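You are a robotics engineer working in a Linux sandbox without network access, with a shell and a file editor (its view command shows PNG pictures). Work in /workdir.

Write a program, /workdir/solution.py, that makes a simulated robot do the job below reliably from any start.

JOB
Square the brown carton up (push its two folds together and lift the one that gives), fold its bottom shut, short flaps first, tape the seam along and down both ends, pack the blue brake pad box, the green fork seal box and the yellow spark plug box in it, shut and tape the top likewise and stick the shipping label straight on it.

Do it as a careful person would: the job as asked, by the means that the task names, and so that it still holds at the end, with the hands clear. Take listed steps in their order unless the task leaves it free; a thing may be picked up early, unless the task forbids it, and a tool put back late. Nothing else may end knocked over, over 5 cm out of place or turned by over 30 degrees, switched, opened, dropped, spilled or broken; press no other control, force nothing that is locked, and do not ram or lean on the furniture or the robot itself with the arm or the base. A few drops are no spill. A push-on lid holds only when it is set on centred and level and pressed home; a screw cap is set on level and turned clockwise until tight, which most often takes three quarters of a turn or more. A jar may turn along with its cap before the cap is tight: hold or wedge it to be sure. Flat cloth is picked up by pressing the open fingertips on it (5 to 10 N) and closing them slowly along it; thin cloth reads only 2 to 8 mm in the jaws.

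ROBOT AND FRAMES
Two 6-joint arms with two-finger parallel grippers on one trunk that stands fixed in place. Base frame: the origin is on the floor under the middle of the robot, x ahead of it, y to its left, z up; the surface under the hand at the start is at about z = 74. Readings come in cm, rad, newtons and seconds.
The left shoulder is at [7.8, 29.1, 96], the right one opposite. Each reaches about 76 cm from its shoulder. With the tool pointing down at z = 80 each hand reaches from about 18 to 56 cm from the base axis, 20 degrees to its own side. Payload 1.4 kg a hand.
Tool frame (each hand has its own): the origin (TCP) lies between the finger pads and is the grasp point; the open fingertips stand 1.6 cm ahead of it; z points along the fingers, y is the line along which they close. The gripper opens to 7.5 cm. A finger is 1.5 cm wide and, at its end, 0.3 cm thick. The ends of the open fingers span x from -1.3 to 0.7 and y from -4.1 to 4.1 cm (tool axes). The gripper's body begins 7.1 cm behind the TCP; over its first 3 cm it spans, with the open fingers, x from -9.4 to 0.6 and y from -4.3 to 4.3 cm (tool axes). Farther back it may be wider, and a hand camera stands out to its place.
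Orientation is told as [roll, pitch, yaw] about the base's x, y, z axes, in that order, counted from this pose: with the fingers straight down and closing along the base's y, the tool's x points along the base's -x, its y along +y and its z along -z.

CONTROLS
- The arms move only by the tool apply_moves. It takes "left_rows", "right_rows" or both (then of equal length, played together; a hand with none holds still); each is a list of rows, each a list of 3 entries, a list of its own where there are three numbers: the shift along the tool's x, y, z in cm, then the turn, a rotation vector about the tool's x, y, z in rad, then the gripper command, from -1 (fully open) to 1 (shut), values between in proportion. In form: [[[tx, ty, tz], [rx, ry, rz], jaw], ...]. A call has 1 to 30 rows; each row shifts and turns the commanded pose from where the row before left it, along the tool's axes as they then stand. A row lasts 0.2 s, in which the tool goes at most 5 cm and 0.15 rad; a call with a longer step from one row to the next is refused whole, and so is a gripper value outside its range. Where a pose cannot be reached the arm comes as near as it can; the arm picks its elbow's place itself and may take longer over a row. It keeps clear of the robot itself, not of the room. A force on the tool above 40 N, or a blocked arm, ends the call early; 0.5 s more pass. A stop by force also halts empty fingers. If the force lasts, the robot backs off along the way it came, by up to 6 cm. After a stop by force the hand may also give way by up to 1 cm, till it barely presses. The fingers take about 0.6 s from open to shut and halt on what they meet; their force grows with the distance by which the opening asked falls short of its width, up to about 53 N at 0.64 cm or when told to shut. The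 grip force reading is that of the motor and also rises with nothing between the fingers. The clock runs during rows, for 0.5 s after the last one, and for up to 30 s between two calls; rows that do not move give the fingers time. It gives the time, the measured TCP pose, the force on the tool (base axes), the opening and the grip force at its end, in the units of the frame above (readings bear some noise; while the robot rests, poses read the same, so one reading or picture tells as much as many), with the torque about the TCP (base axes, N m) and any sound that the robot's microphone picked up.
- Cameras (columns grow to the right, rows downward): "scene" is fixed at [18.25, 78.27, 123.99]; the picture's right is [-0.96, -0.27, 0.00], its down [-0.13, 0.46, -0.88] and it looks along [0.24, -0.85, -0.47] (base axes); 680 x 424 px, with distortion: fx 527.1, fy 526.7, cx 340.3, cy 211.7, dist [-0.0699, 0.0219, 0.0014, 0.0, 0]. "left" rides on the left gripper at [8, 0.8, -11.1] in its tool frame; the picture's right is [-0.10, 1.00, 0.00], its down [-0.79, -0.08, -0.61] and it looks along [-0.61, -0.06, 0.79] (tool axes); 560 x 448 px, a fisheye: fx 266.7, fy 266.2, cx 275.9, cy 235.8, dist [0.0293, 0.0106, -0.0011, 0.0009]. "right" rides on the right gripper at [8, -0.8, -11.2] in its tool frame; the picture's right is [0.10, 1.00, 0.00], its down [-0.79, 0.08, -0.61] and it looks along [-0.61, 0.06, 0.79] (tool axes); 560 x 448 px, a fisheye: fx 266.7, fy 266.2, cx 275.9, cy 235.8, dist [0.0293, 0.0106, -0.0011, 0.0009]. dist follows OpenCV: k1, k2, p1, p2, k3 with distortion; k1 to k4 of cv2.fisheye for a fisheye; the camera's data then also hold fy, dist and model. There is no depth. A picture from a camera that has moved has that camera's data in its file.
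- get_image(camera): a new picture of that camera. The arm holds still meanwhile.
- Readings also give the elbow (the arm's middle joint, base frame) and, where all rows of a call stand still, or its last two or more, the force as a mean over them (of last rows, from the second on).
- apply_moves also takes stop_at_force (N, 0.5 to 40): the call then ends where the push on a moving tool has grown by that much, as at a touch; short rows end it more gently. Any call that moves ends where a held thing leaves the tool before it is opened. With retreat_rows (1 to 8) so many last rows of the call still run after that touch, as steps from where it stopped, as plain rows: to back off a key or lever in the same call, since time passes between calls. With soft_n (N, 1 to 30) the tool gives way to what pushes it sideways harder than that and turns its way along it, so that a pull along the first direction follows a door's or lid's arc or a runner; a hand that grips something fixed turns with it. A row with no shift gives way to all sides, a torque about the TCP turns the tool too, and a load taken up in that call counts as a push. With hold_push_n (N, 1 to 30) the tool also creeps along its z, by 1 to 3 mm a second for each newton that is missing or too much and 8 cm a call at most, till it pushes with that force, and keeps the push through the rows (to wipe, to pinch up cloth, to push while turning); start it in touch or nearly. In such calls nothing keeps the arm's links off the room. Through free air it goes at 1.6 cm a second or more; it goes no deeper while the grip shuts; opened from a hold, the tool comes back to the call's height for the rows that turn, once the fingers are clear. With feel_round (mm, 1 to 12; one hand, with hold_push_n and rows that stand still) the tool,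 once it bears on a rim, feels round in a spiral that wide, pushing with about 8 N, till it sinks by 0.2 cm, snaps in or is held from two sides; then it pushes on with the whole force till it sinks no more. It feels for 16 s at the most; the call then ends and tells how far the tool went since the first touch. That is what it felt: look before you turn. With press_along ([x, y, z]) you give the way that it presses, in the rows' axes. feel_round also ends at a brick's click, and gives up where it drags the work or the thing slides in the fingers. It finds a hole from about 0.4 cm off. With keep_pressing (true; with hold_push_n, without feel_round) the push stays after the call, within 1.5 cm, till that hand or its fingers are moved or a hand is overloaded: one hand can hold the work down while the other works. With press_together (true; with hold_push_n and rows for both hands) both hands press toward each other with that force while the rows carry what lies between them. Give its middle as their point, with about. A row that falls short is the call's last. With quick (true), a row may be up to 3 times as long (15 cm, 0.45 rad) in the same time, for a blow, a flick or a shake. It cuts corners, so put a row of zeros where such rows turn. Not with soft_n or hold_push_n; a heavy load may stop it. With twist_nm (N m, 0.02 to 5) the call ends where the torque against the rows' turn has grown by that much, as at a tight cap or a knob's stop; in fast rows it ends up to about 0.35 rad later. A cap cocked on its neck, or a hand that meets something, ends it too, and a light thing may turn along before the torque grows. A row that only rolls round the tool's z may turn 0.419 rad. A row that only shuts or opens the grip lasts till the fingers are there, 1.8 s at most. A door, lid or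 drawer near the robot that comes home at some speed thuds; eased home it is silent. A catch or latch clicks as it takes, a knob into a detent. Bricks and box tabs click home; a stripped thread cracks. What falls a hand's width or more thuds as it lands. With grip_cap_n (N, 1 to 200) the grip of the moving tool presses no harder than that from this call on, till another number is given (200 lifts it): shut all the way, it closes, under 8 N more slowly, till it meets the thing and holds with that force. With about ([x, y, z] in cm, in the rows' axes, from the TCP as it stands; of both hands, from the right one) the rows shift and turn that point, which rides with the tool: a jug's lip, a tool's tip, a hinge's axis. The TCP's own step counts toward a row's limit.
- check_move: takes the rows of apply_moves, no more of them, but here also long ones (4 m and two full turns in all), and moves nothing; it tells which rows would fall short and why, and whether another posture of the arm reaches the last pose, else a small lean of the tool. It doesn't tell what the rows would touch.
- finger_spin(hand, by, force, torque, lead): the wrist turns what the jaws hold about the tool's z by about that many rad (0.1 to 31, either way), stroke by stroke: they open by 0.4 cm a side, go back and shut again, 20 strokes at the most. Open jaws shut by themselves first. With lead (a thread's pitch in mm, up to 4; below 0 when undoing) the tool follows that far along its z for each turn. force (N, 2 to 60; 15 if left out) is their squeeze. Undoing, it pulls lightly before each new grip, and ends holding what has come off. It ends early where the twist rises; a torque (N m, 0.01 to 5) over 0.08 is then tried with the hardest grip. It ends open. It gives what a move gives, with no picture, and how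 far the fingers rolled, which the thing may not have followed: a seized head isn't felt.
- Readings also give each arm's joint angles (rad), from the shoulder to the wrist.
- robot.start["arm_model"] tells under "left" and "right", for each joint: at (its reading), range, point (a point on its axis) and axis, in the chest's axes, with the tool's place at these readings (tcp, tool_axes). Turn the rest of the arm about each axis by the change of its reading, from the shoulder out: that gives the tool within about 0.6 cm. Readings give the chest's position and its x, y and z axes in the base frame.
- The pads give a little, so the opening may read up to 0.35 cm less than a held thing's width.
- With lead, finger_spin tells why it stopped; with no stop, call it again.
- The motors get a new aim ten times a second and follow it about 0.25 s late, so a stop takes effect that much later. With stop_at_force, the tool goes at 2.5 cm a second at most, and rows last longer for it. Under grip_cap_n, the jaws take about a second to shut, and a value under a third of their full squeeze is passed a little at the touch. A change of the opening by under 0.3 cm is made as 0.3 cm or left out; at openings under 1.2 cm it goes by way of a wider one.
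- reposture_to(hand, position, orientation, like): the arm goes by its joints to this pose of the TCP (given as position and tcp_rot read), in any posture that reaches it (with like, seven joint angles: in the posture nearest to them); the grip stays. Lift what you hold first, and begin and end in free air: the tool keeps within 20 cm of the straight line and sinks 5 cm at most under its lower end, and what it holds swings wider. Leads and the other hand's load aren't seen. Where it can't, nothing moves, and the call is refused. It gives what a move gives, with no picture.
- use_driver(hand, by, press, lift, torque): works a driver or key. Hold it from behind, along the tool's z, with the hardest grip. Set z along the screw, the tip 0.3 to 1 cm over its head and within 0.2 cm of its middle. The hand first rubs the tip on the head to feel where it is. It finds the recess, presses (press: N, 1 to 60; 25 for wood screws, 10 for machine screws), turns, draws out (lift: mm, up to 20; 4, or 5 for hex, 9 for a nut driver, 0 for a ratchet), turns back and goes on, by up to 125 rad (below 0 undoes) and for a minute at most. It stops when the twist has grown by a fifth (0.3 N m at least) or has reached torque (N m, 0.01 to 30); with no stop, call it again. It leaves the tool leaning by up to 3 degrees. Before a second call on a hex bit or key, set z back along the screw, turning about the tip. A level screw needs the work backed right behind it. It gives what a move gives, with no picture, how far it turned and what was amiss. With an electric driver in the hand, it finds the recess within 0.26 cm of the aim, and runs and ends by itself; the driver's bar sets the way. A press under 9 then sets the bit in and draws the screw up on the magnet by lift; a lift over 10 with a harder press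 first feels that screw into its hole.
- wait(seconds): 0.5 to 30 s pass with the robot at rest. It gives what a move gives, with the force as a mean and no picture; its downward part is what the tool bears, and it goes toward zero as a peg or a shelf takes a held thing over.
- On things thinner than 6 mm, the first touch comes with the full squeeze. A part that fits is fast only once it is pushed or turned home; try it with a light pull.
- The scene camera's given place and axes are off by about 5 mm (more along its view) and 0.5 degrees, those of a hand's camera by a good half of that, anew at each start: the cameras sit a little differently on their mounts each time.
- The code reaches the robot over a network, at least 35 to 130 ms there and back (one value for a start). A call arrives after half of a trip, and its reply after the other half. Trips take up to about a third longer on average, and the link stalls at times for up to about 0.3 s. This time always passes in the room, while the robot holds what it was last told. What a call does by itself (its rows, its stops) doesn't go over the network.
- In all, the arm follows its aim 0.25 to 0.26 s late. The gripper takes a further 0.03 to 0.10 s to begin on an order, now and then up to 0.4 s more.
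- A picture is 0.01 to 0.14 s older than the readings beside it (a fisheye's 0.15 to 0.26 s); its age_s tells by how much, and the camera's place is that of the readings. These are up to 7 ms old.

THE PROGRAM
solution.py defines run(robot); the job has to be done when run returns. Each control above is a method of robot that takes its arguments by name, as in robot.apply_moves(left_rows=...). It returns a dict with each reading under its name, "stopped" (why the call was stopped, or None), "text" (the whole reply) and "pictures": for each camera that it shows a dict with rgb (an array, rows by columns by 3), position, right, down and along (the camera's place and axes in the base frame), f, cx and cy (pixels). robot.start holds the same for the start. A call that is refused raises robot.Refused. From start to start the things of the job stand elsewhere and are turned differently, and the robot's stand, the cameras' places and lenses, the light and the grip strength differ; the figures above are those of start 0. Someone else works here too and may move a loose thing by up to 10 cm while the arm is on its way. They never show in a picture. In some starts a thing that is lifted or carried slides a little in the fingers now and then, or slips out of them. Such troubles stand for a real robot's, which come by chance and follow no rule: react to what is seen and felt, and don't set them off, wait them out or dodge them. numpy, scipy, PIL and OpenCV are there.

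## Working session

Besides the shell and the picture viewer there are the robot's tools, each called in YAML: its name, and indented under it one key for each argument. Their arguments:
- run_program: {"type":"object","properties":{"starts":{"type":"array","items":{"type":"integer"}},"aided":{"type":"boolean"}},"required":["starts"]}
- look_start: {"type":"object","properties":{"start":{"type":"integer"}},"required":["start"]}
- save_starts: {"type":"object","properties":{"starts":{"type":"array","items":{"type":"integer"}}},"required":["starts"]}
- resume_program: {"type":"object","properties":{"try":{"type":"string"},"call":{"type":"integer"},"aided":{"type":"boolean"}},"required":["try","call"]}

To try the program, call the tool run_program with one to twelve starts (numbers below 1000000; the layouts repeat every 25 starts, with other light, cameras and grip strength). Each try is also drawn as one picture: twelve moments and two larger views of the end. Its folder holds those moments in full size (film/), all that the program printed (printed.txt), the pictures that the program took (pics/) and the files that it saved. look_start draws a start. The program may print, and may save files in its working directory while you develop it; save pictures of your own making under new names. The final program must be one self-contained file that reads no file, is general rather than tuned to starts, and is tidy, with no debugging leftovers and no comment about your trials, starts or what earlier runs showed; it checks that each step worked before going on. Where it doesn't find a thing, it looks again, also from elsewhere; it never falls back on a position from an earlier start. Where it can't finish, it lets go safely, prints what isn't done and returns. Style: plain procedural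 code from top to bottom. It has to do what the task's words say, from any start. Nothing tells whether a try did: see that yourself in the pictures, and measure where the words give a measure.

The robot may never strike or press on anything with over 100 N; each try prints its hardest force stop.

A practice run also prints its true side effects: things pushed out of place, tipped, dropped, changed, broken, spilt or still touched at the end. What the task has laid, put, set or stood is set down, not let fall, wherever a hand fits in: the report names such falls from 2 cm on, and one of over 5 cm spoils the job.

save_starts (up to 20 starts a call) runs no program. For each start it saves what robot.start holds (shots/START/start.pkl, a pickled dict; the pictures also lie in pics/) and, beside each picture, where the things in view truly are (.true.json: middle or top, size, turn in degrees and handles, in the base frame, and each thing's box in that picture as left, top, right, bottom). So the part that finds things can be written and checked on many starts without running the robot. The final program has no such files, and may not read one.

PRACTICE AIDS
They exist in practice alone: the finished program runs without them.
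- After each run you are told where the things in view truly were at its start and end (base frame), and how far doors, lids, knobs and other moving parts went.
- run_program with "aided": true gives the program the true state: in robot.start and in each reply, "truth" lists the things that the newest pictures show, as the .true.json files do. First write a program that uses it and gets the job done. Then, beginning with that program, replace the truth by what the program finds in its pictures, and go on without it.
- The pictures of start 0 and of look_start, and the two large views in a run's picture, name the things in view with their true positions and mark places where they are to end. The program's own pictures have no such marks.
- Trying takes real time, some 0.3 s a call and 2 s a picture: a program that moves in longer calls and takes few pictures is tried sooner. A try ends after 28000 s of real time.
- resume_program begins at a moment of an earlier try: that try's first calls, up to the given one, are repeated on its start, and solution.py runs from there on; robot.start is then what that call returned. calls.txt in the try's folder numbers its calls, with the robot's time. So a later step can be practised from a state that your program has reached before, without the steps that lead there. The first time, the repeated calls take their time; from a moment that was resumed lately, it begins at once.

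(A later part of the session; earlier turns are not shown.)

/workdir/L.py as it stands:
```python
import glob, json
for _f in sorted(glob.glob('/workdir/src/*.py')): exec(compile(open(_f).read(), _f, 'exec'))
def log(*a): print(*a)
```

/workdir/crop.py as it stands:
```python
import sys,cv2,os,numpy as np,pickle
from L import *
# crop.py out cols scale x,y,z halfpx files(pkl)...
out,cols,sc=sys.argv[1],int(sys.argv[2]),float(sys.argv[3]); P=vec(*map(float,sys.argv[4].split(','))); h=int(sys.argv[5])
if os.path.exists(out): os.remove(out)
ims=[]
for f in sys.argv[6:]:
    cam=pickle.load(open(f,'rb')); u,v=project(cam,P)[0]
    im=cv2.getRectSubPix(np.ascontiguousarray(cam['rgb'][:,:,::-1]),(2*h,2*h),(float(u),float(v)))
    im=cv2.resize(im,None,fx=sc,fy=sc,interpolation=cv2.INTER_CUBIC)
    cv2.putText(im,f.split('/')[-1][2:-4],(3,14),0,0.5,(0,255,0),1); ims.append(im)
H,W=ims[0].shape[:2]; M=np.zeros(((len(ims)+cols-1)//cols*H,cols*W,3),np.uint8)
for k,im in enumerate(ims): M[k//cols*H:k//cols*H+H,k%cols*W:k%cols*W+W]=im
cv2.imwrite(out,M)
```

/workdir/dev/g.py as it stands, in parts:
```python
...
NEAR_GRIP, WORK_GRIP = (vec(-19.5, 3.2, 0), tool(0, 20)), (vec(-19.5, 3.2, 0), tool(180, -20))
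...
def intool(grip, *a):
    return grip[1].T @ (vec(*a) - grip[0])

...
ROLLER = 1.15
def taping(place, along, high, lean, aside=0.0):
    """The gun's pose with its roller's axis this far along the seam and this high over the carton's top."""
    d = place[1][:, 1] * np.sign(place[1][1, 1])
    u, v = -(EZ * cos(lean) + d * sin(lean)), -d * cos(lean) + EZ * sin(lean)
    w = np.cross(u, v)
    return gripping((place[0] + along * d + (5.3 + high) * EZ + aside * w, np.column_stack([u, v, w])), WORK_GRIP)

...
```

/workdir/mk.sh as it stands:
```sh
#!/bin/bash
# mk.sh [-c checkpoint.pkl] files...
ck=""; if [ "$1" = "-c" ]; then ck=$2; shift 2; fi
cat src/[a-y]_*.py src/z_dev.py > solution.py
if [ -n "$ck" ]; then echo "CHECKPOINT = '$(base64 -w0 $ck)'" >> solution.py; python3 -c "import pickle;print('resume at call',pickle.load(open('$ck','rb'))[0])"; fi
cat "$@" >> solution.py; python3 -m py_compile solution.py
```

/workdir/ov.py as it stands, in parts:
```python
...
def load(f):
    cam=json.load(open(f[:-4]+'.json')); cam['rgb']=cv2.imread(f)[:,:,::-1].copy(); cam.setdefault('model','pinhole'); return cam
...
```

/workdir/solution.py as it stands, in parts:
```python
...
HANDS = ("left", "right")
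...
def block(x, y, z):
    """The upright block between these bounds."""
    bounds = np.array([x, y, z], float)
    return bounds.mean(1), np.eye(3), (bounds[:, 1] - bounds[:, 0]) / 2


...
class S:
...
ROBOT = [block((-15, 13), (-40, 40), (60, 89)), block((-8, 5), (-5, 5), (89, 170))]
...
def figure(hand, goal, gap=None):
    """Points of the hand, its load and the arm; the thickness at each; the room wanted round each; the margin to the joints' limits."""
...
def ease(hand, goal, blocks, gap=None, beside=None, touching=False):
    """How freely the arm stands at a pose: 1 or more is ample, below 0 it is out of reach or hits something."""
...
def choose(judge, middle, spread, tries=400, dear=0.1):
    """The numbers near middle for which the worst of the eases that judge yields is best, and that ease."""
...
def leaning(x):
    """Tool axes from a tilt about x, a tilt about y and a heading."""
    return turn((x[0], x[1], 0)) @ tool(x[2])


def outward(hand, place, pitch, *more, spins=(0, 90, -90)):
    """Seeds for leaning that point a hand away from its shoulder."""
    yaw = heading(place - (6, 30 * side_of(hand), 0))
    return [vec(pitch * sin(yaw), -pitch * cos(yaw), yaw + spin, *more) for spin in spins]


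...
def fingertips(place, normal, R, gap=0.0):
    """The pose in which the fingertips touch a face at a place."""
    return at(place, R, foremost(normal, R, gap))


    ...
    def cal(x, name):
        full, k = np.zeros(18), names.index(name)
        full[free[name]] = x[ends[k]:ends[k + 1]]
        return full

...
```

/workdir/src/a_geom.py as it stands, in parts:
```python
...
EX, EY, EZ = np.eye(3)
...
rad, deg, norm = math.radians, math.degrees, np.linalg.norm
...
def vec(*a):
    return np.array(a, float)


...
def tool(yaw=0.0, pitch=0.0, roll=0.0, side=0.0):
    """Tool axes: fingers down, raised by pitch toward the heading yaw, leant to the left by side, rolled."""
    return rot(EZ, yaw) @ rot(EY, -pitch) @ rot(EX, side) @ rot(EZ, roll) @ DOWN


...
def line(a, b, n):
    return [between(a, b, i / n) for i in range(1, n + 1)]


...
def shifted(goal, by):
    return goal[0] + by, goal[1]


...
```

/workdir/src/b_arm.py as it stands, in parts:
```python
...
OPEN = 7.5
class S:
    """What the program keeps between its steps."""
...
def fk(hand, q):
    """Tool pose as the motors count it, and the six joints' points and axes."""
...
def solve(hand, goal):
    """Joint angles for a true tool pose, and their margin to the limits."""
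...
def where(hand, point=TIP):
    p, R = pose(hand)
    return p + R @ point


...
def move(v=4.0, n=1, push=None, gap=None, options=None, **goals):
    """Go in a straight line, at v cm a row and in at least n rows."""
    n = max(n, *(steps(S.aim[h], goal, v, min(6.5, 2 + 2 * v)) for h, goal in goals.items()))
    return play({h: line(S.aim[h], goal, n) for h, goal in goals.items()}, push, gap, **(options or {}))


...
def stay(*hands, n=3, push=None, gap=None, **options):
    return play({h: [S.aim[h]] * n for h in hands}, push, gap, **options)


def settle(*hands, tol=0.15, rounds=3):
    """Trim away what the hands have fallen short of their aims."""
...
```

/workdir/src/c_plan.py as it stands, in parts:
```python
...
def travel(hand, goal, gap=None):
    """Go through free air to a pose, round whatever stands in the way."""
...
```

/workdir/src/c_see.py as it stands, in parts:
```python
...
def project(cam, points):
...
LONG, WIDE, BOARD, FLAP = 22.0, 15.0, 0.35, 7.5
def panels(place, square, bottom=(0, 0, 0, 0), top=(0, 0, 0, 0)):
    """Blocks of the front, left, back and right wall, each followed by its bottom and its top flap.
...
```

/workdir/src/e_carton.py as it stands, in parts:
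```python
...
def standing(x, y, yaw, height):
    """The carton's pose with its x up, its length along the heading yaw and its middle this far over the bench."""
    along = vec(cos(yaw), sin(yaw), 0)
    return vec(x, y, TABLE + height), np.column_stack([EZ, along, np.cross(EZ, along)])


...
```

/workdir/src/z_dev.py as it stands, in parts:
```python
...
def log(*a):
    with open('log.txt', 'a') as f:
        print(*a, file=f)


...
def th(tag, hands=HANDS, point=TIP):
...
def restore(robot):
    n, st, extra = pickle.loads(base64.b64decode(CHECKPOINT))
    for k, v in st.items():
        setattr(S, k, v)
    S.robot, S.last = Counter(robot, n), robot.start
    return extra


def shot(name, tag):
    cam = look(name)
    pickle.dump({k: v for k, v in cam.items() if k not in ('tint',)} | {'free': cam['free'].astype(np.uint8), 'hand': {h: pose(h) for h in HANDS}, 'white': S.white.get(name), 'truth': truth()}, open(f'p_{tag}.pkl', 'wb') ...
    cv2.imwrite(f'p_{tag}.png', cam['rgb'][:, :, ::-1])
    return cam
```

View /workdir/v/a.png

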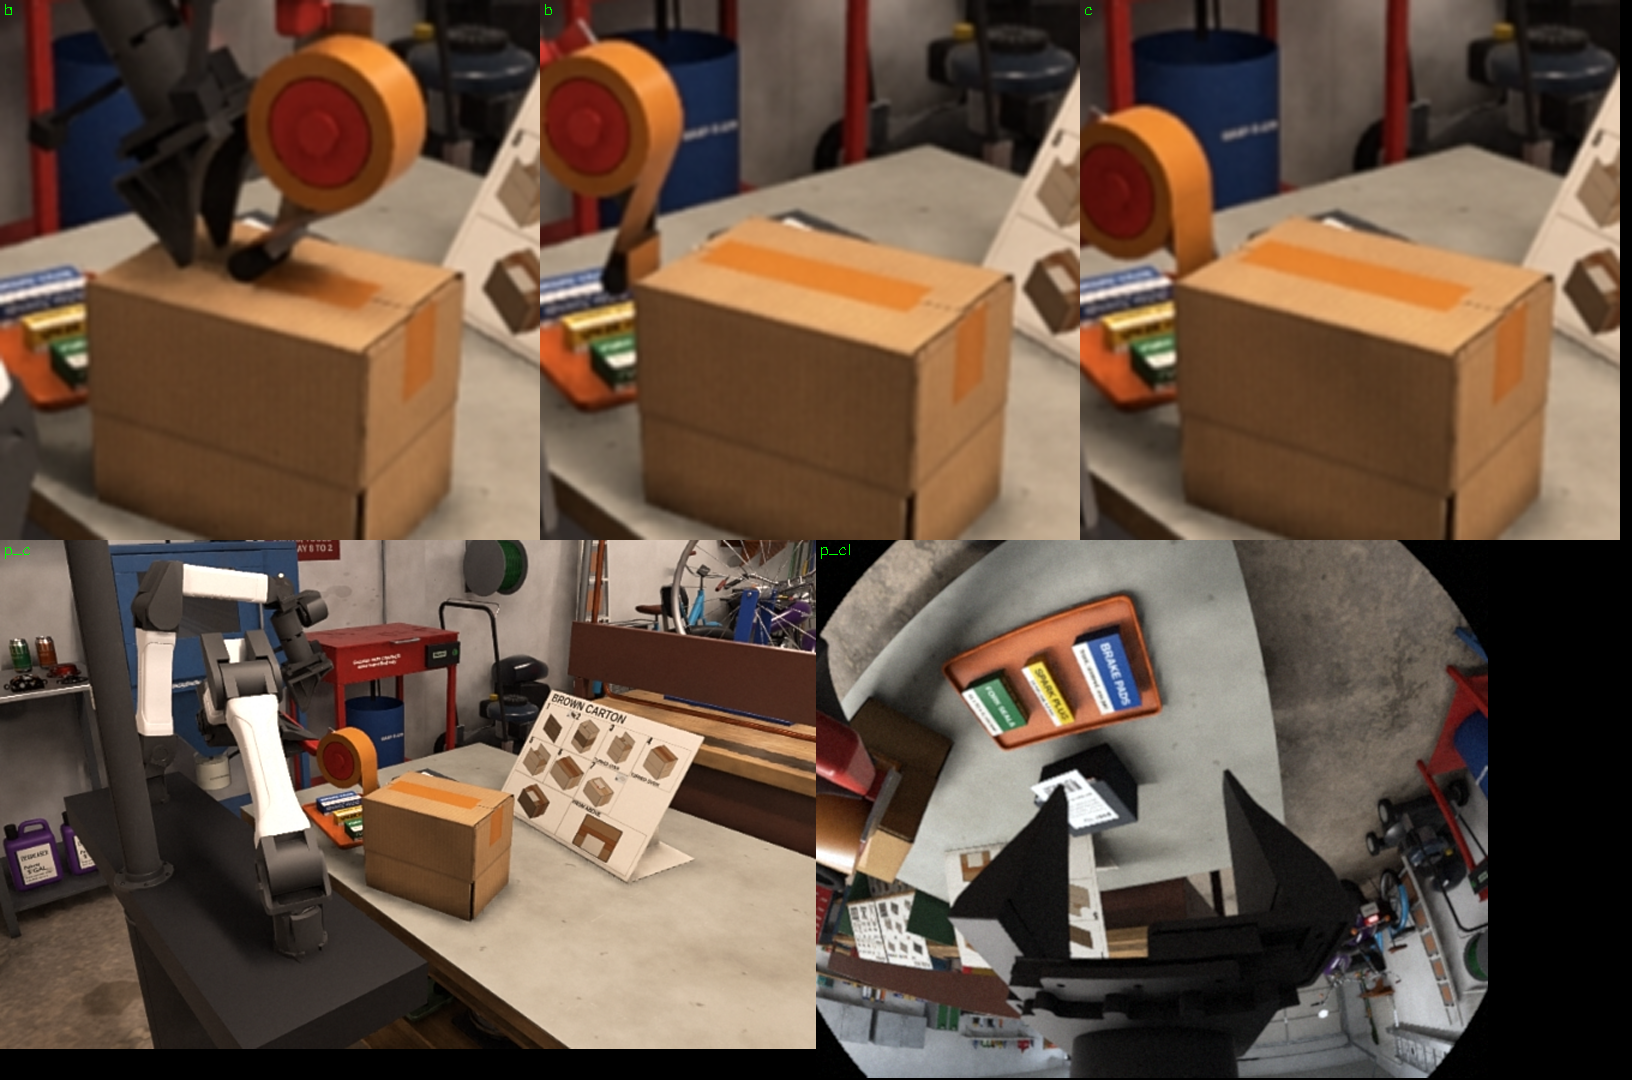

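```bash
cd /workdir; cat > dev/e25.py <<'E'

def run(robot):
    restore(robot)
    pl = standing(42.04, -14.64, 108.3, 12.6); shape = (89, (0,) * 4, (90,) * 4)
    S.room['carton'] = panels(pl, *shape)
    d = pl[1][:, 1]
    END = LONG / 2 + BOARD + ROLLER
    g = lambda *a: taping(pl, *a)
    R = ['right']
    def rp(tag):
        p = where('right', intool(WORK_GRIP, 0, 0, 0)) - pl[0]
        log(tag, 'along %.1f high %.1f aside %.1f' % (p @ d, p[2] - 5.3 - ROLLER, p @ pl[1][:, 2]), np.round(S.last['right_contact_force']))
    stay('left', push=dict(left=0 * EZ))
    move(v=1, left=shifted(S.aim['left'], 4 * EZ + 4 * d))
    travel('left', (vec(44, 10, 103), tool(-65, 35)), OPEN)
    move(v=0.3, n=5, right=g(0.5, ROLLER, 5), push=dict(right=-3 * EZ)); rp('3N')
    move(v=0.3, n=5, right=g(0.5, ROLLER, 5), push=dict(right=0 * EZ)); rp('0N')
    for h in (1, 2):
        move(v=0.3, right=g(0.5, ROLLER + h, 5)); rp('up%d' % h)
    shot('scene', 'a')
    move(v=0.3, right=g(3, ROLLER + 1, 5)); rp('on')
    move(v=0.3, right=g(3, ROLLER, 5), push=dict(right=-2 * EZ)); rp('down')
    move(v=0.3, right=g(5, ROLLER, 5)); rp('2N'); shot('scene', 'b')
    move(v=0.3, right=g(7, ROLLER, 5), push=dict(right=-1 * EZ)); rp('1N')
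    move(v=0.3, right=g(9, ROLLER, 5), push=dict(right=0 * EZ)); rp('0N'); shot('scene', 'c')
    for h in (1, 2, 3, 4, 5, 6, 7, 8):
        move(v=0.3, right=g(9, ROLLER + h, 5)); rp('up%d' % h)
        if h in (3, 5, 8): shot('scene', 'd%d' % h)
    shot('left', 'l')
E
./mk.sh -c ck_half.pkl dev/f.py dev/g.py dev/h.py dev/e25.py; python3 dry.py 1
```

```text
resume at call 266
1 dry ok 20 calls 31 s
```

resume_program:
  try: "058_start1"
  call: 266
  aided: true

```text
start 1: the program ran to its end; ended at 642 s after 27 calls; force stops 0; side effects: pc gun is still touched; picture: runs/059_start1/film.png
truly, at the start (base frame, cm): brown carton middle [48.0, -12.0, 74.2], turned -90.0 degrees; blue brake pad box middle [46.6, 25.2, 75.8], turned -9.0 degrees; brown carton inside top [43.5, -12.0, 81.8], turned -90.0 degrees; green fork seal box middle [43.9, 10.5, 75.7], turned -10.0 degrees; yellow spark plug box middle [45.8, 17.7, 75.7], turned -8.0 degrees; shipping label middle [59.9, 13.0, 81.5], turned -90.0 degrees; brown carton left bottom flap middle [39.5, -8.5, 74.8], turned to 0.0 degrees (shut 90.0, open 0.0); brown carton front bottom flap middle [39.1, -12.0, 74.2], turned to 0.0 degrees (shut 90.0, open 0.0); brown carton left wall middle [48.0, -8.5, 74.8], turned to 2.0 degrees (shut 90.0, open 0.0); brown carton back bottom flap middle [39.1, -27.0, 75.1], turned to 0.0 degrees (shut 90.0, open 0.0); brown carton right bottom flap middle [39.5, -30.5, 74.4], turned to -0.0 degrees (shut 90.0, open 0.0); brown carton back wall middle [48.0, -27.0, 75.1], turned to 178.0 degrees (shut 90.0, open 0.0); brown carton left top flap middle [56.5, -8.5, 74.8], turned to 0.0 degrees (shut 90.0, open 0.0); brown carton front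 top flap middle [56.9, -12.0, 74.2], turned to 0.0 degrees (shut 90.0, open 0.0); brown carton right wall middle [48.0, -30.5, 74.4], turned to 2.0 degrees (shut 90.0, open 0.0); brown carton back top flap middle [56.9, -27.0, 75.1], turned to 0.0 degrees (shut 90.0, open 0.0)
truly, at the end (base frame, cm): brown carton middle [35.0, -16.7, 86.6], turned -71.0 degrees; blue brake pad box middle [46.6, 25.2, 75.8], turned -9.0 degrees; brown carton inside top [42.3, -14.2, 91.1], turned -71.0 degrees; green fork seal box middle [43.9, 10.5, 75.7], turned -10.0 degrees; yellow spark plug box middle [45.8, 17.7, 75.7], turned -8.0 degrees; shipping label middle [59.9, 13.0, 81.5], turned -90.0 degrees; red tape gun middle [40.5, -8.2, 115.6], turned -51.0 degrees; brown carton left bottom flap middle [40.0, -7.1, 91.2], turned to 92.3 degrees (shut 90.0, open 0.0); brown carton left wall middle [38.7, -3.5, 86.6], turned to 91.2 degrees (shut 90.0, open 0.0); brown carton back bottom flap middle [45.8, -12.7, 91.7], turned to 90.3 degrees (shut 90.0, open 0.0); brown carton back wall middle [49.5, -11.5, 86.6], turned to 88.8 degrees (shut 90.0, open 0.0); brown carton front bottom flap middle [38.6, -15.5, 91.7], turned to 90.5 degrees (shut 90.0, open 0.0); brown carton left top flap middle [38.7, -3.5, 78.2], turned to 1.0 degrees (shut 90.0, open 0.0); orange spares tray middle [45.4, 17.8, 74.7], turned -99.0 degrees; label feeder middle [62.5, 13.0, 77.7], turned -90.0 degrees; brown carton right bottom flap middle [44.5, -21.1, 91.0], turned to 94.8 degrees (shut 90.0, open 0.0)
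truly, parts that move: brown carton left bottom flap turns from 90 (shut) to 0 (open) degrees: 0 at the start, 0 to 92.6 on the way, 92.3 at the end; brown carton front bottom flap turns from 90 (shut) to 0 (open) degrees: 0 at the start, 0 to 90.5 on the way, 90.5 at the end; brown carton left wall turns from 90 (shut) to 0 (open) degrees: 2 at the start, 2 to 91.2 on the way, 91.2 at the end; brown carton back bottom flap turns from 90 (shut) to 0 (open) degrees: 0 at the start, 0 to 90.4 on the way, 90.3 at the end; brown carton right bottom flap turns from 90 (shut) to 0 (open) degrees: -0 at the start, -0 to 94.8 on the way, 94.8 at the end; brown carton back wall turns from 90 (shut) to 0 (open) degrees: 178 at the start, 88.8 to 178 on the way, 88.8 at the end; brown carton left top flap turns from 90 (shut) to 0 (open) degrees: 0 at the start, 0 to 1.1 on the way, 1 at the end; brown carton front top flap turns from 90 (shut) to 0 (open) degrees: 0 at the start, 0 to 1 on the way, 0.9 at the end
```

```bash
cd /workdir; R=runs/059_start1; cat $R/log.txt | cut -c1-200; python3 crop.py v/a.png 3 3.3 41,-11,94 75 $R/p_a.pkl $R/p_b.pkl $R/p_c.pkl $R/p_d3.pkl $R/p_d5.pkl $R/p_d8.pkl
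```

```text
3N along 1.5 high -0.2 aside -0.1 [-2. -2. -3.]
0N along 1.5 high -0.3 aside -0.0 [-3. -1. -8.]
up1 along 1.5 high 0.8 aside -0.2 [-3. -1. -7.]
up2 along 1.5 high 1.8 aside -0.2 [-1. -1. -7.]
on along 3.7 high 1.1 aside -0.2 [-1. -1. -2.]
   !! 276  heard: rip
down along 3.7 high -0.2 aside -0.3 [ 2.  2. -0.]
2N along 5.5 high -0.3 aside -0.2 [-2. -3. -4.]
1N along 7.6 high -0.3 aside -0.2 [-3. -2. -6.]
0N along 9.9 high -0.2 aside -0.1 [-1. -2. -7.]
up1 along 9.9 high 0.9 aside -0.2 [-2. -3. -6.]
up2 along 9.9 high 1.8 aside -0.3 [-1. -2. -8.]
up3 along 9.9 high 2.9 aside -0.4 [-2. -2. -7.]
up4 along 9.9 high 3.8 aside -0.4 [-3. -2. -6.]
up5 along 9.9 high 4.9 aside -0.3 [-1. -2. -7.]
up6 along 9.9 high 5.9 aside -0.4 [-2. -2. -7.]
   !! 290  heard: snap
up7 along 9.9 high 6.9 aside -0.4 [-2. -3. -8.]
up8 along 9.9 high 7.9 aside -0.4 [-2. -2. -8.]
```

View /workdir/v/a.png

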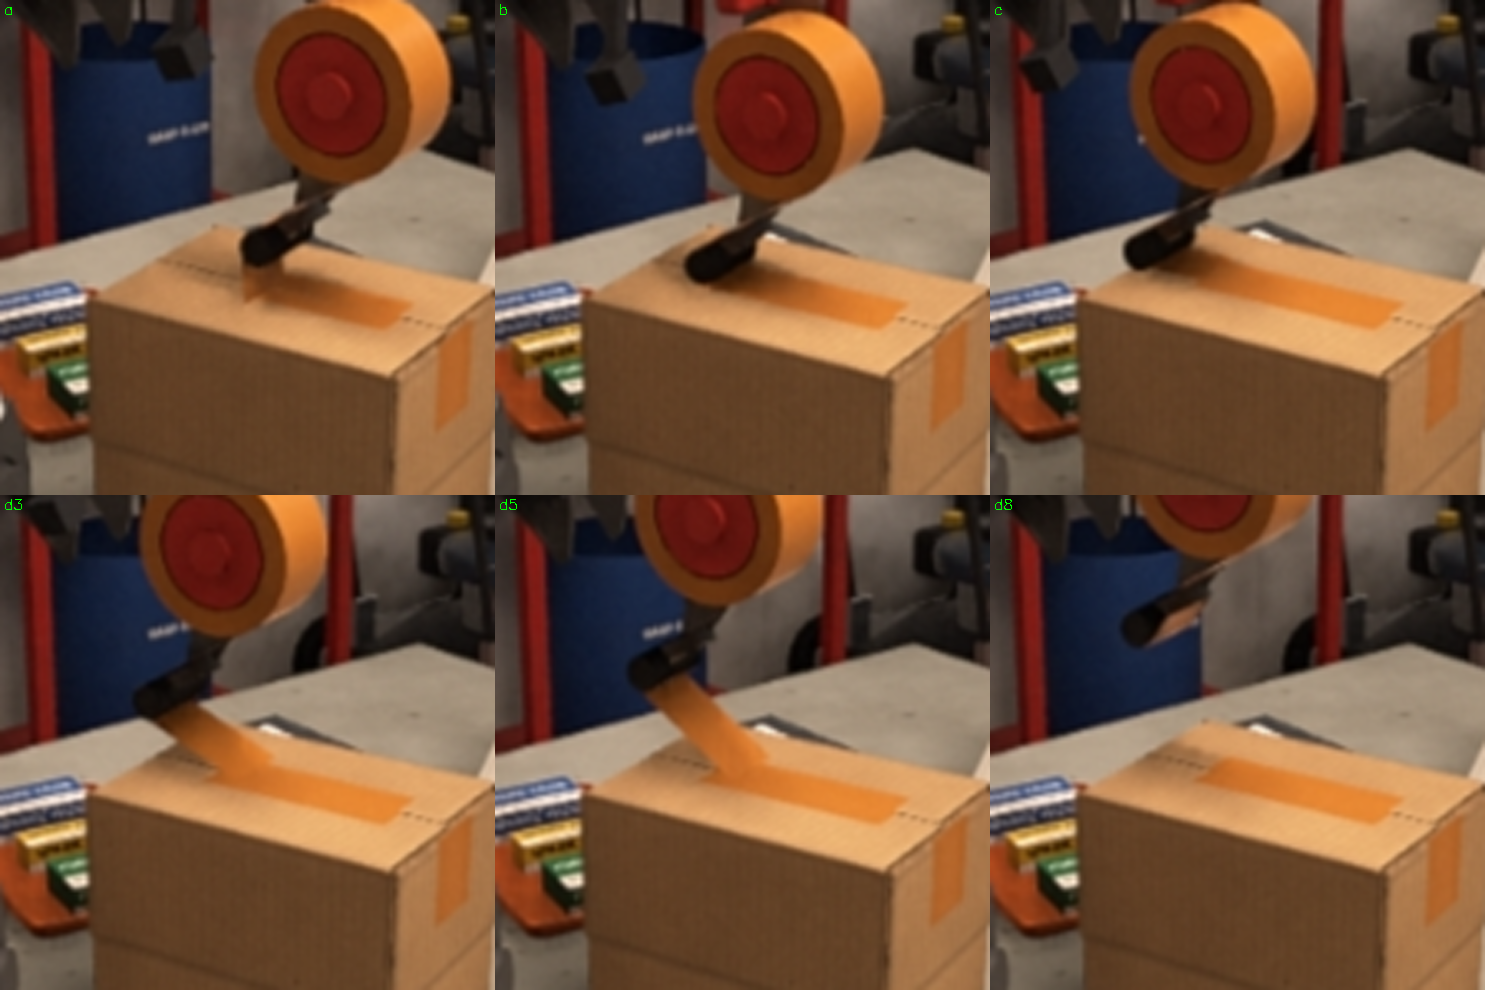

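```bash
cd /workdir; cat > dev/e26.py <<'E'

def run(robot):
    restore(robot)
    pl = standing(42.04, -14.64, 108.3, 12.6); shape = (89, (0,) * 4, (90,) * 4)
    S.room['carton'] = panels(pl, *shape)
    d = pl[1][:, 1]
    END = LONG / 2 + BOARD + ROLLER
    g = lambda *a: taping(pl, *a)
    def rp(tag):
        p = where('right', intool(WORK_GRIP, 0, 0, 0)) - pl[0]
        log(tag, 'along %.1f high %.1f aside %.1f' % (p @ d, p[2] - 5.3 - ROLLER, p @ pl[1][:, 2]), np.round(S.last['right_contact_force']))
    def go(tag, *a, f=0 * EZ, v=0.5, n=3):
        move(v=v, n=n, right=g(*a), push=dict(right=f)); rp(tag)
    go('press', -END, -5.5, 0, f=5 * d)
    go('up', -END, -1.2, 0, f=5 * d)
    go('off', -END - 0.5, -1.2, 0)
    go('over', -END - 0.5, ROLLER + 0.6, 0)
    go('over', -10.3, ROLLER + 0.6, 0); settle('right'); rp('s')
    go('down', -10.3, ROLLER, 0, f=-5 * EZ); shot('scene', 'a')
    a = -10.3
    for hop in (3, 3.5, 4, 4.6):
        go('up', a, ROLLER + 0.7, 0)
        a += hop
        go('hop', a, ROLLER + 0.7, 0); settle('right')
        go('down', a, ROLLER, 0, f=-5 * EZ)
        if a > -4 and S.gap['left'] < 5:
            shot('scene', 'b')
            stay('left', push=dict(left=0 * EZ))
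            move(v=1, left=shifted(S.aim['left'], 4 * EZ + 4 * d)); th('let go')
            travel('left', (vec(44, 10, 103), tool(-65, 35)), OPEN)
    shot('scene', 'c')
    go('away', a, ROLLER + 9, 0, v=2)
    move(v=2, right=g(10, ROLLER + 1, 10, 1.5))
    go('down', 10, ROLLER, 10, 1.5, f=-5 * EZ)
    go('back', 3, ROLLER, 10, 1.5, f=-5 * EZ)
    go('away', 3, ROLLER + 9, 0, v=2); shot('scene', 'd')
    move(v=2, right=g(-3, ROLLER + 1, 0, -5))
    go('down', -3, ROLLER, 0, -5, f=-5 * EZ)
    go('aside', 4, ROLLER, 0, -5, f=-5 * EZ)
    go('away', 4, ROLLER + 9, 0, v=2); shot('scene', 'e')
E
./mk.sh -c ck_wall.pkl dev/f.py dev/g.py dev/h.py dev/e26.py; python3 dry.py 1
```

```text
resume at call 257
1 dry ok 30 calls 48 s
```

resume_program:
  try: "057_start1"
  call: 257
  aided: true

```text
start 1: the program ran to its end; ended at 659 s after 49 calls; force stops 0; side effects: pc gun is still touched; picture: runs/060_start1/film.png
truly, at the start (base frame, cm): brown carton middle [48.0, -12.0, 74.2], turned -90.0 degrees; blue brake pad box middle [46.6, 25.2, 75.8], turned -9.0 degrees; brown carton inside top [43.5, -12.0, 81.8], turned -90.0 degrees; green fork seal box middle [43.9, 10.5, 75.7], turned -10.0 degrees; yellow spark plug box middle [45.8, 17.7, 75.7], turned -8.0 degrees; shipping label middle [59.9, 13.0, 81.5], turned -90.0 degrees; brown carton left bottom flap middle [39.5, -8.5, 74.8], turned to 0.0 degrees (shut 90.0, open 0.0); brown carton front bottom flap middle [39.1, -12.0, 74.2], turned to 0.0 degrees (shut 90.0, open 0.0); brown carton left wall middle [48.0, -8.5, 74.8], turned to 2.0 degrees (shut 90.0, open 0.0); brown carton back bottom flap middle [39.1, -27.0, 75.1], turned to 0.0 degrees (shut 90.0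, open 0.0); brown carton right bottom flap middle [39.5, -30.5, 74.4], turned to -0.0 degrees (shut 90.0, open 0.0); brown carton back wall middle [48.0, -27.0, 75.1], turned to 178.0 degrees (shut 90.0, open 0.0); brown carton left top flap middle [56.5, -8.5, 74.8], turned to 0.0 degrees (shut 90.0, open 0.0); brown carton front top flap middle [56.9, -12.0, 74.2], turned to 0.0 degrees (shut 90.0, open 0.0); brown carton right wall middle [48.0, -30.5, 74.4], turned to 2.0 degrees (shut 90.0, open 0.0); brown carton back top flap middle [56.9, -27.0, 75.1], turned to 0.0 degrees (shut 90.0, open 0.0)
truly, at the end (base frame, cm): brown carton middle [35.0, -16.7, 86.6], turned -71.0 degrees; blue brake pad box middle [46.6, 25.2, 75.8], turned -9.0 degrees; brown carton inside top [42.3, -14.2, 91.1], turned -71.0 degrees; green fork seal box middle [43.9, 10.5, 75.7], turned -10.0 degrees; yellow spark plug box middle [45.8, 17.7, 75.7], turned -8.0 degrees; shipping label middle [59.9, 13.0, 81.5], turned -90.0 degrees; red tape gun middle [42.6, -14.1, 116.8], turned 28.0 degrees; brown carton left bottom flap middle [40.0, -7.1, 91.2], turned to 92.2 degrees (shut 90.0, open 0.0); brown carton left wall middle [38.7, -3.5, 86.6], turned to 91.2 degrees (shut 90.0, open 0.0); brown carton back bottom flap middle [45.8, -12.7, 91.7], turned to 90.4 degrees (shut 90.0, open 0.0); brown carton back wall middle [49.5, -11.5, 86.6], turned to 88.8 degrees (shut 90.0, open 0.0); brown carton left top flap middle [38.7, -3.5, 78.2], turned to 1.0 degrees (shut 90.0, open 0.0); brown carton front bottom flap middle [38.6, -15.5, 91.7], turned to 90.5 degrees (shut 90.0, open 0.0); orange spares tray middle [45.4, 17.8, 74.7], turned -99.0 degrees; label feeder middle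 [62.5, 13.0, 77.7], turned -90.0 degrees; brown carton right bottom flap middle [44.5, -21.1, 91.0], turned to 94.8 degrees (shut 90.0, open 0.0)
truly, parts that move: brown carton left bottom flap turns from 90 (shut) to 0 (open) degrees: 0 at the start, 0 to 92.5 on the way, 92.2 at the end; brown carton front bottom flap turns from 90 (shut) to 0 (open) degrees: 0 at the start, 0 to 90.5 on the way, 90.5 at the end; brown carton left wall turns from 90 (shut) to 0 (open) degrees: 2 at the start, 2 to 91.2 on the way, 91.2 at the end; brown carton back bottom flap turns from 90 (shut) to 0 (open) degrees: 0 at the start, 0 to 90.5 on the way, 90.4 at the end; brown carton right bottom flap turns from 90 (shut) to 0 (open) degrees: -0 at the start, -0 to 94.8 on the way, 94.8 at the end; brown carton back wall turns from 90 (shut) to 0 (open) degrees: 178 at the start, 88.8 to 178 on the way, 88.8 at the end; brown carton left top flap turns from 90 (shut) to 0 (open) degrees: 0 at the start, 0 to 1.1 on the way, 1 at the end; brown carton front top flap turns from 90 (shut) to 0 (open) degrees: 0 at the start, 0 to 1 on the way, 0.9 at the end
```

```bash
cd /workdir; R=runs/060_start1; cat $R/log.txt | cut -c1-120; python3 crop.py v/a.png 3 3.3 42,-15,92 75 $R/p_a.pkl $R/p_b.pkl $R/p_c.pkl $R/p_d.pkl $R/p_e.pkl
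```

```text
press along -12.6 high -6.8 aside -0.1 [ 4. -7. -3.]
   !! 259  heard: rip, rip
up along -12.5 high -3.0 aside -0.1 [ 2. -6. -7.]
off along -12.5 high -2.7 aside 0.3 [-3.  1. -6.]
over along -12.8 high 0.3 aside 0.1 [-2.  0. -6.]
over along -9.6 high 0.4 aside 0.0 [ 3. -0. -1.]
s along -10.2 high 0.5 aside 0.1 [-3.  0. -7.]
   !! 266  heard: rip
down along -10.3 high -0.2 aside 0.4 [-0.  0.  1.]
up along -10.4 high 0.2 aside 0.3 [-3.  1. -5.]
hop along -6.8 high 0.7 aside -0.1 [ 2. -0. -3.]
   !! 272  heard: rip
down along -7.3 high -0.2 aside 0.2 [2. 0. 3.]
up along -7.2 high 0.2 aside 0.4 [-2.  1. -6.]
hop along -3.2 high 0.7 aside -0.0 [ 3. -0. -2.]
   !! 278  heard: rip
down along -3.9 high -0.2 aside 0.4 [2. 1. 2.]
let go #281 [35.0, -16.7, 86.6] -71.0 90 bb=90 fb=90 lb=92 rb=95 bt=1 ft=1 lt=1 lw=91 L[39.2 -6.  95.9] e[-0.   0.1  0. 
up along -3.9 high 0.4 aside 0.4 [-2.  1. -7.]
hop along 0.7 high 0.4 aside 0.3 [ 2. -0. -3.]
   !! 288  heard: rip
down along 0.3 high -0.2 aside 0.3 [2. 1. 2.]
up along 0.3 high 0.5 aside 0.5 [-2. -0. -7.]
hop along 5.3 high 0.1 aside 0.5 [-3. -2. -6.]
   !! 294  heard: rip
down along 4.8 high -0.2 aside 0.5 [2. 1. 2.]
   !! 296  heard: snap
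away along 4.9 high 9.7 aside -1.0 [-2. -1. -7.]
down along 10.4 high -0.1 aside 1.5 [2. 0. 4.]
   !! 299  heard: rip, rip
back along 3.9 high -0.1 aside 1.5 [2. 2. 1.]
   !! 300  heard: snap
away along 3.5 high 9.3 aside -0.7 [-2. -0. -8.]
down along -2.7 high -0.2 aside -5.4 [ 2. -0.  3.]
aside along 4.1 high -0.2 aside -5.4 [-3. -2. -2.]
away along 4.9 high 9.4 aside -0.8 [ 0. -0. -6.]
```

View /workdir/v/a.png

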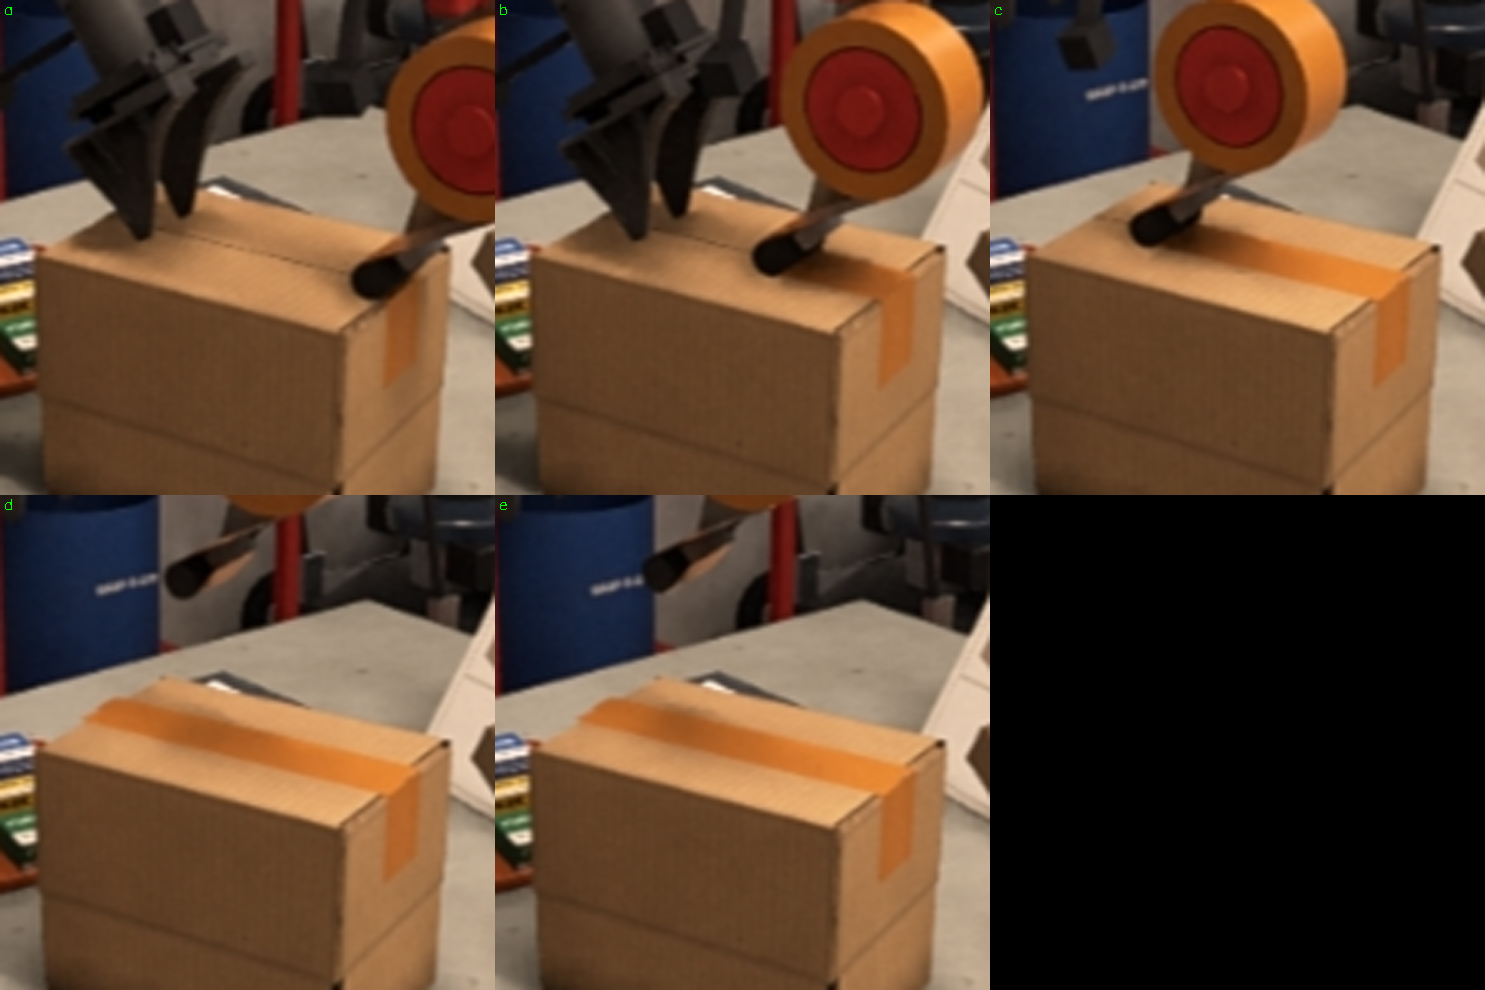

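```bash
cd /workdir; cat L.py; cat > r9.py <<'E'
import sys
exec(open('/workdir/solution.py').read().split('def run(robot)')[0])
import pickle
restore_ = pickle.load(open('ck_wall.pkl','rb'))[1]
for k,v in restore_.items(): setattr(S,k,v)
for h in HANDS: S.cal[h]=np.r_[0,0,0,0,-1.0,np.zeros(13)]
END = LONG / 2 + BOARD + ROLLER
table=[block((20,100),(-100,60),(60,74))]
def test(x,y,psi,height):
    pl=standing(x,y,psi,height); d=pl[1][:,1]; far=vec(d[1],-d[0],0)
    box=[(pl[0]-EZ*(height-5.3)/2,pl[1],vec((height+5.3)/2,11.35,7.85))]
    def left(z):
        return fingertips(pl[0]+5.3*EZ+z[1]*d+z[2]*far,EZ,leaning(z[3:6]))
    def judge(z):
        yield (z[0]-42)/5
        yield (9-abs(z[1]))/1
        yield (6.5-abs(z[2]))/1
        L=left(z)
        yield ease('left',L,ROBOT+table+box,0,touching=True)
        f=figure('left',L,0)
        for a in ((END,-5,z[0]),(END+0.5,ROLLER+0.5,z[0]),(END+5,-2,z[0])):
            yield ease('right',taping(pl,*a),ROBOT+table,2.2,beside=f)
    best=max((choose(judge,(50,al,4,*outward('left',pl[0],p,spins=(0,))[0]),(10,5,3,20,20,30),250,0.03) for al,p in ((5,45),(-3,30))),key=lambda b:b[1])
    st=min(ease('right',taping(pl,*a),ROBOT+table,2.2) for a in ((-END-2,-5.5,0),(-END,ROLLER,0)))
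    return best,st
for x,y in ((37,-12),(42,-15),(47,-15),(47,-28),(37,-27)):
    for psi in (90,110,130,150):
        out=[]
        for height in (12.6,5.3):
            (z,e),st=test(x,y,psi,height); out.append(f'{e:5.2f} st{st:5.2f} {z.round().astype(int).tolist()!s:32}')
        print(x,y,psi,*out,flush=True)
E
time python3 r9.py
```

```text
import glob, json
for _f in sorted(glob.glob('/workdir/src/*.py')): exec(compile(open(_f).read(), _f, 'exec'))
def log(*a): print(*a)
37 -12 90 -2.39 st 1.50 [30, 5, 4, -38, -26, -53]        -1.33 st 1.40 [35, 7, 2, -44, -46, -71]       
37 -12 110 -0.62 st 1.50 [56, 9, 3, -14, -47, -10]         0.04 st 1.50 [45, 6, 5, -40, -11, -28]       
37 -12 130 -1.70 st 1.50 [37, 5, 4, -42, -32, -61]        -1.74 st 1.50 [37, 6, 4, -43, -30, -59]       
37 -12 150 -1.89 st 1.50 [33, 6, 4, -37, -26, -52]        -1.89 st 1.50 [33, 6, 4, -37, -26, -52]       
42 -15 90 -1.45 st 1.50 [35, 5, 3, -36, -38, -58]        -0.17 st 1.50 [41, 6, 0, -40, -70, -68]       
42 -15 110 -0.36 st 1.50 [62, 9, 5, -52, -13, -41]         0.16 st 1.50 [69, 9, 5, -42, -20, -5]        
42 -15 130 -0.17 st 1.50 [41, 6, 4, -42, -24, -50]        -0.19 st 1.50 [41, 5, 4, -39, -21, -51]       
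42 -15 150 -0.40 st 1.50 [40, 5, 4, -33, -29, -54]        -0.40 st 1.50 [40, 5, 4, -33, -29, -54]       
47 -15 90 -1.85 st 1.50 [33, 5, 3, -36, -31, -50]        -0.48 st 1.50 [40, 8, 2, -53, -68, -63]       
47 -15 110  0.78 st 1.50 [81, 3, -2, -33, -50, -65]        0.91 st 1.50 [74, 4, 2, -15, -42, -31]       
47 -15 130  0.97 st 1.50 [47, 7, 5, -72, -3, -54]          0.68 st 1.50 [49, 6, 6, -39, -1, -29]        
47 -15 150  0.77 st 0.14 [46, 1, 4, -33, -22, -44]         0.75 st 1.50 [46, 4, 5, -39, -10, -31]       
47 -28 90  0.99 st 1.50 [47, 4, -5, -51, -51, -106]       1.00 st 1.50 [50, 8, -5, -8, -67, -88]       
47 -28 110  0.96 st 1.50 [84, 8, -4, -37, -40, -82]        0.39 st 1.50 [70, 8, -2, -32, -33, -86]      
47 -28 130  0.38 st 1.31 [57, 4, 4, -51, -19, -28]         0.59 st 1.50 [51, 1, 4, -59, -19, -78]       
47 -28 150  1.00 st-6.26 [47, 2, 5, -64, -22, -43]         0.03 st-2.34 [42, 5, 4, -42, -27, -64]       
37 -27 90  1.00 st 1.50 [47, -1, -2, -33, -58, -116]      0.71 st 1.50 [46, 6, -2, -5, -69, -88]       
37 -27 110  0.18 st 1.50 [54, 9, 6, -50, -1, -16]          0.38 st 1.50 [49, 8, 5, -69, 1, -31]         
37 -27 130 -0.08 st 1.50 [42, -1, 3, -44, -18, -47]       -0.05 st 1.50 [42, 2, 4, -34, -12, -67]       
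37 -27 150  0.93 st-1.43 [47, 3, 4, -52, -6, -57]          0.34 st 1.38 [44, 5, 4, -40, -16, -63]       
real	0m18.315s
user	0m18.459s
sys	0m0.044s
```

```bash
cd /workdir; cat > ov2.py <<'E'
import sys,os
from L import *
import pickle
for k,v in pickle.load(open('ck_wall.pkl','rb'))[1].items(): setattr(S,k,v)
ims=[]
for f in sys.argv[1:]:
    cam=pickle.load(open(f,'rb')); im=cv2.resize(cam['rgb'][:,:,::-1],None,fx=2.4,fy=2.4,interpolation=cv2.INTER_CUBIC)
    for h in HANDS:
        q=solve(h,cam['hand'][h])[0]; pts=fk(h,q+np.radians(S.cal[h][6:12]))[2]+S.cal[h][:3]
        uv=(project(cam,pts)+0.5)*2.4
        for i in range(1,5):
            r=4*cam['f']/((pts[i]-cam['position'])@cam['along'])*2.4 if 'along' in cam else 4*527/norm(pts[i]-cam['p'])*2.4
            cv2.circle(im,tuple(uv[i].astype(int)),int(r),(0,255,0),1)
            if i<4: cv2.line(im,tuple(uv[i].astype(int)),tuple(uv[i+1].astype(int)),(0,0,255),1)
    ims.append(im[:760,100:1000])
if os.path.exists('v/a.png'): os.remove('v/a.png')
cv2.imwrite('v/a.png',np.hstack(ims))
E
python3 -c "
import pickle;print(pickle.load(open('/workdir/runs/056_start1/p_a.pkl','rb')).keys())"; python3 ov2.py runs/056_start1/p_a.pkl runs/057_start1/p_b.pkl
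```

```text
dict_keys(['position', 'right', 'down', 'along', 'f', 'cx', 'cy', 'fy', 'dist', 'model', 'age_s', 'rgb', 'name', 'fisheye', 'mount', 'joints', 'axes', 'free', 'hand', 'white', 'truth'])
```

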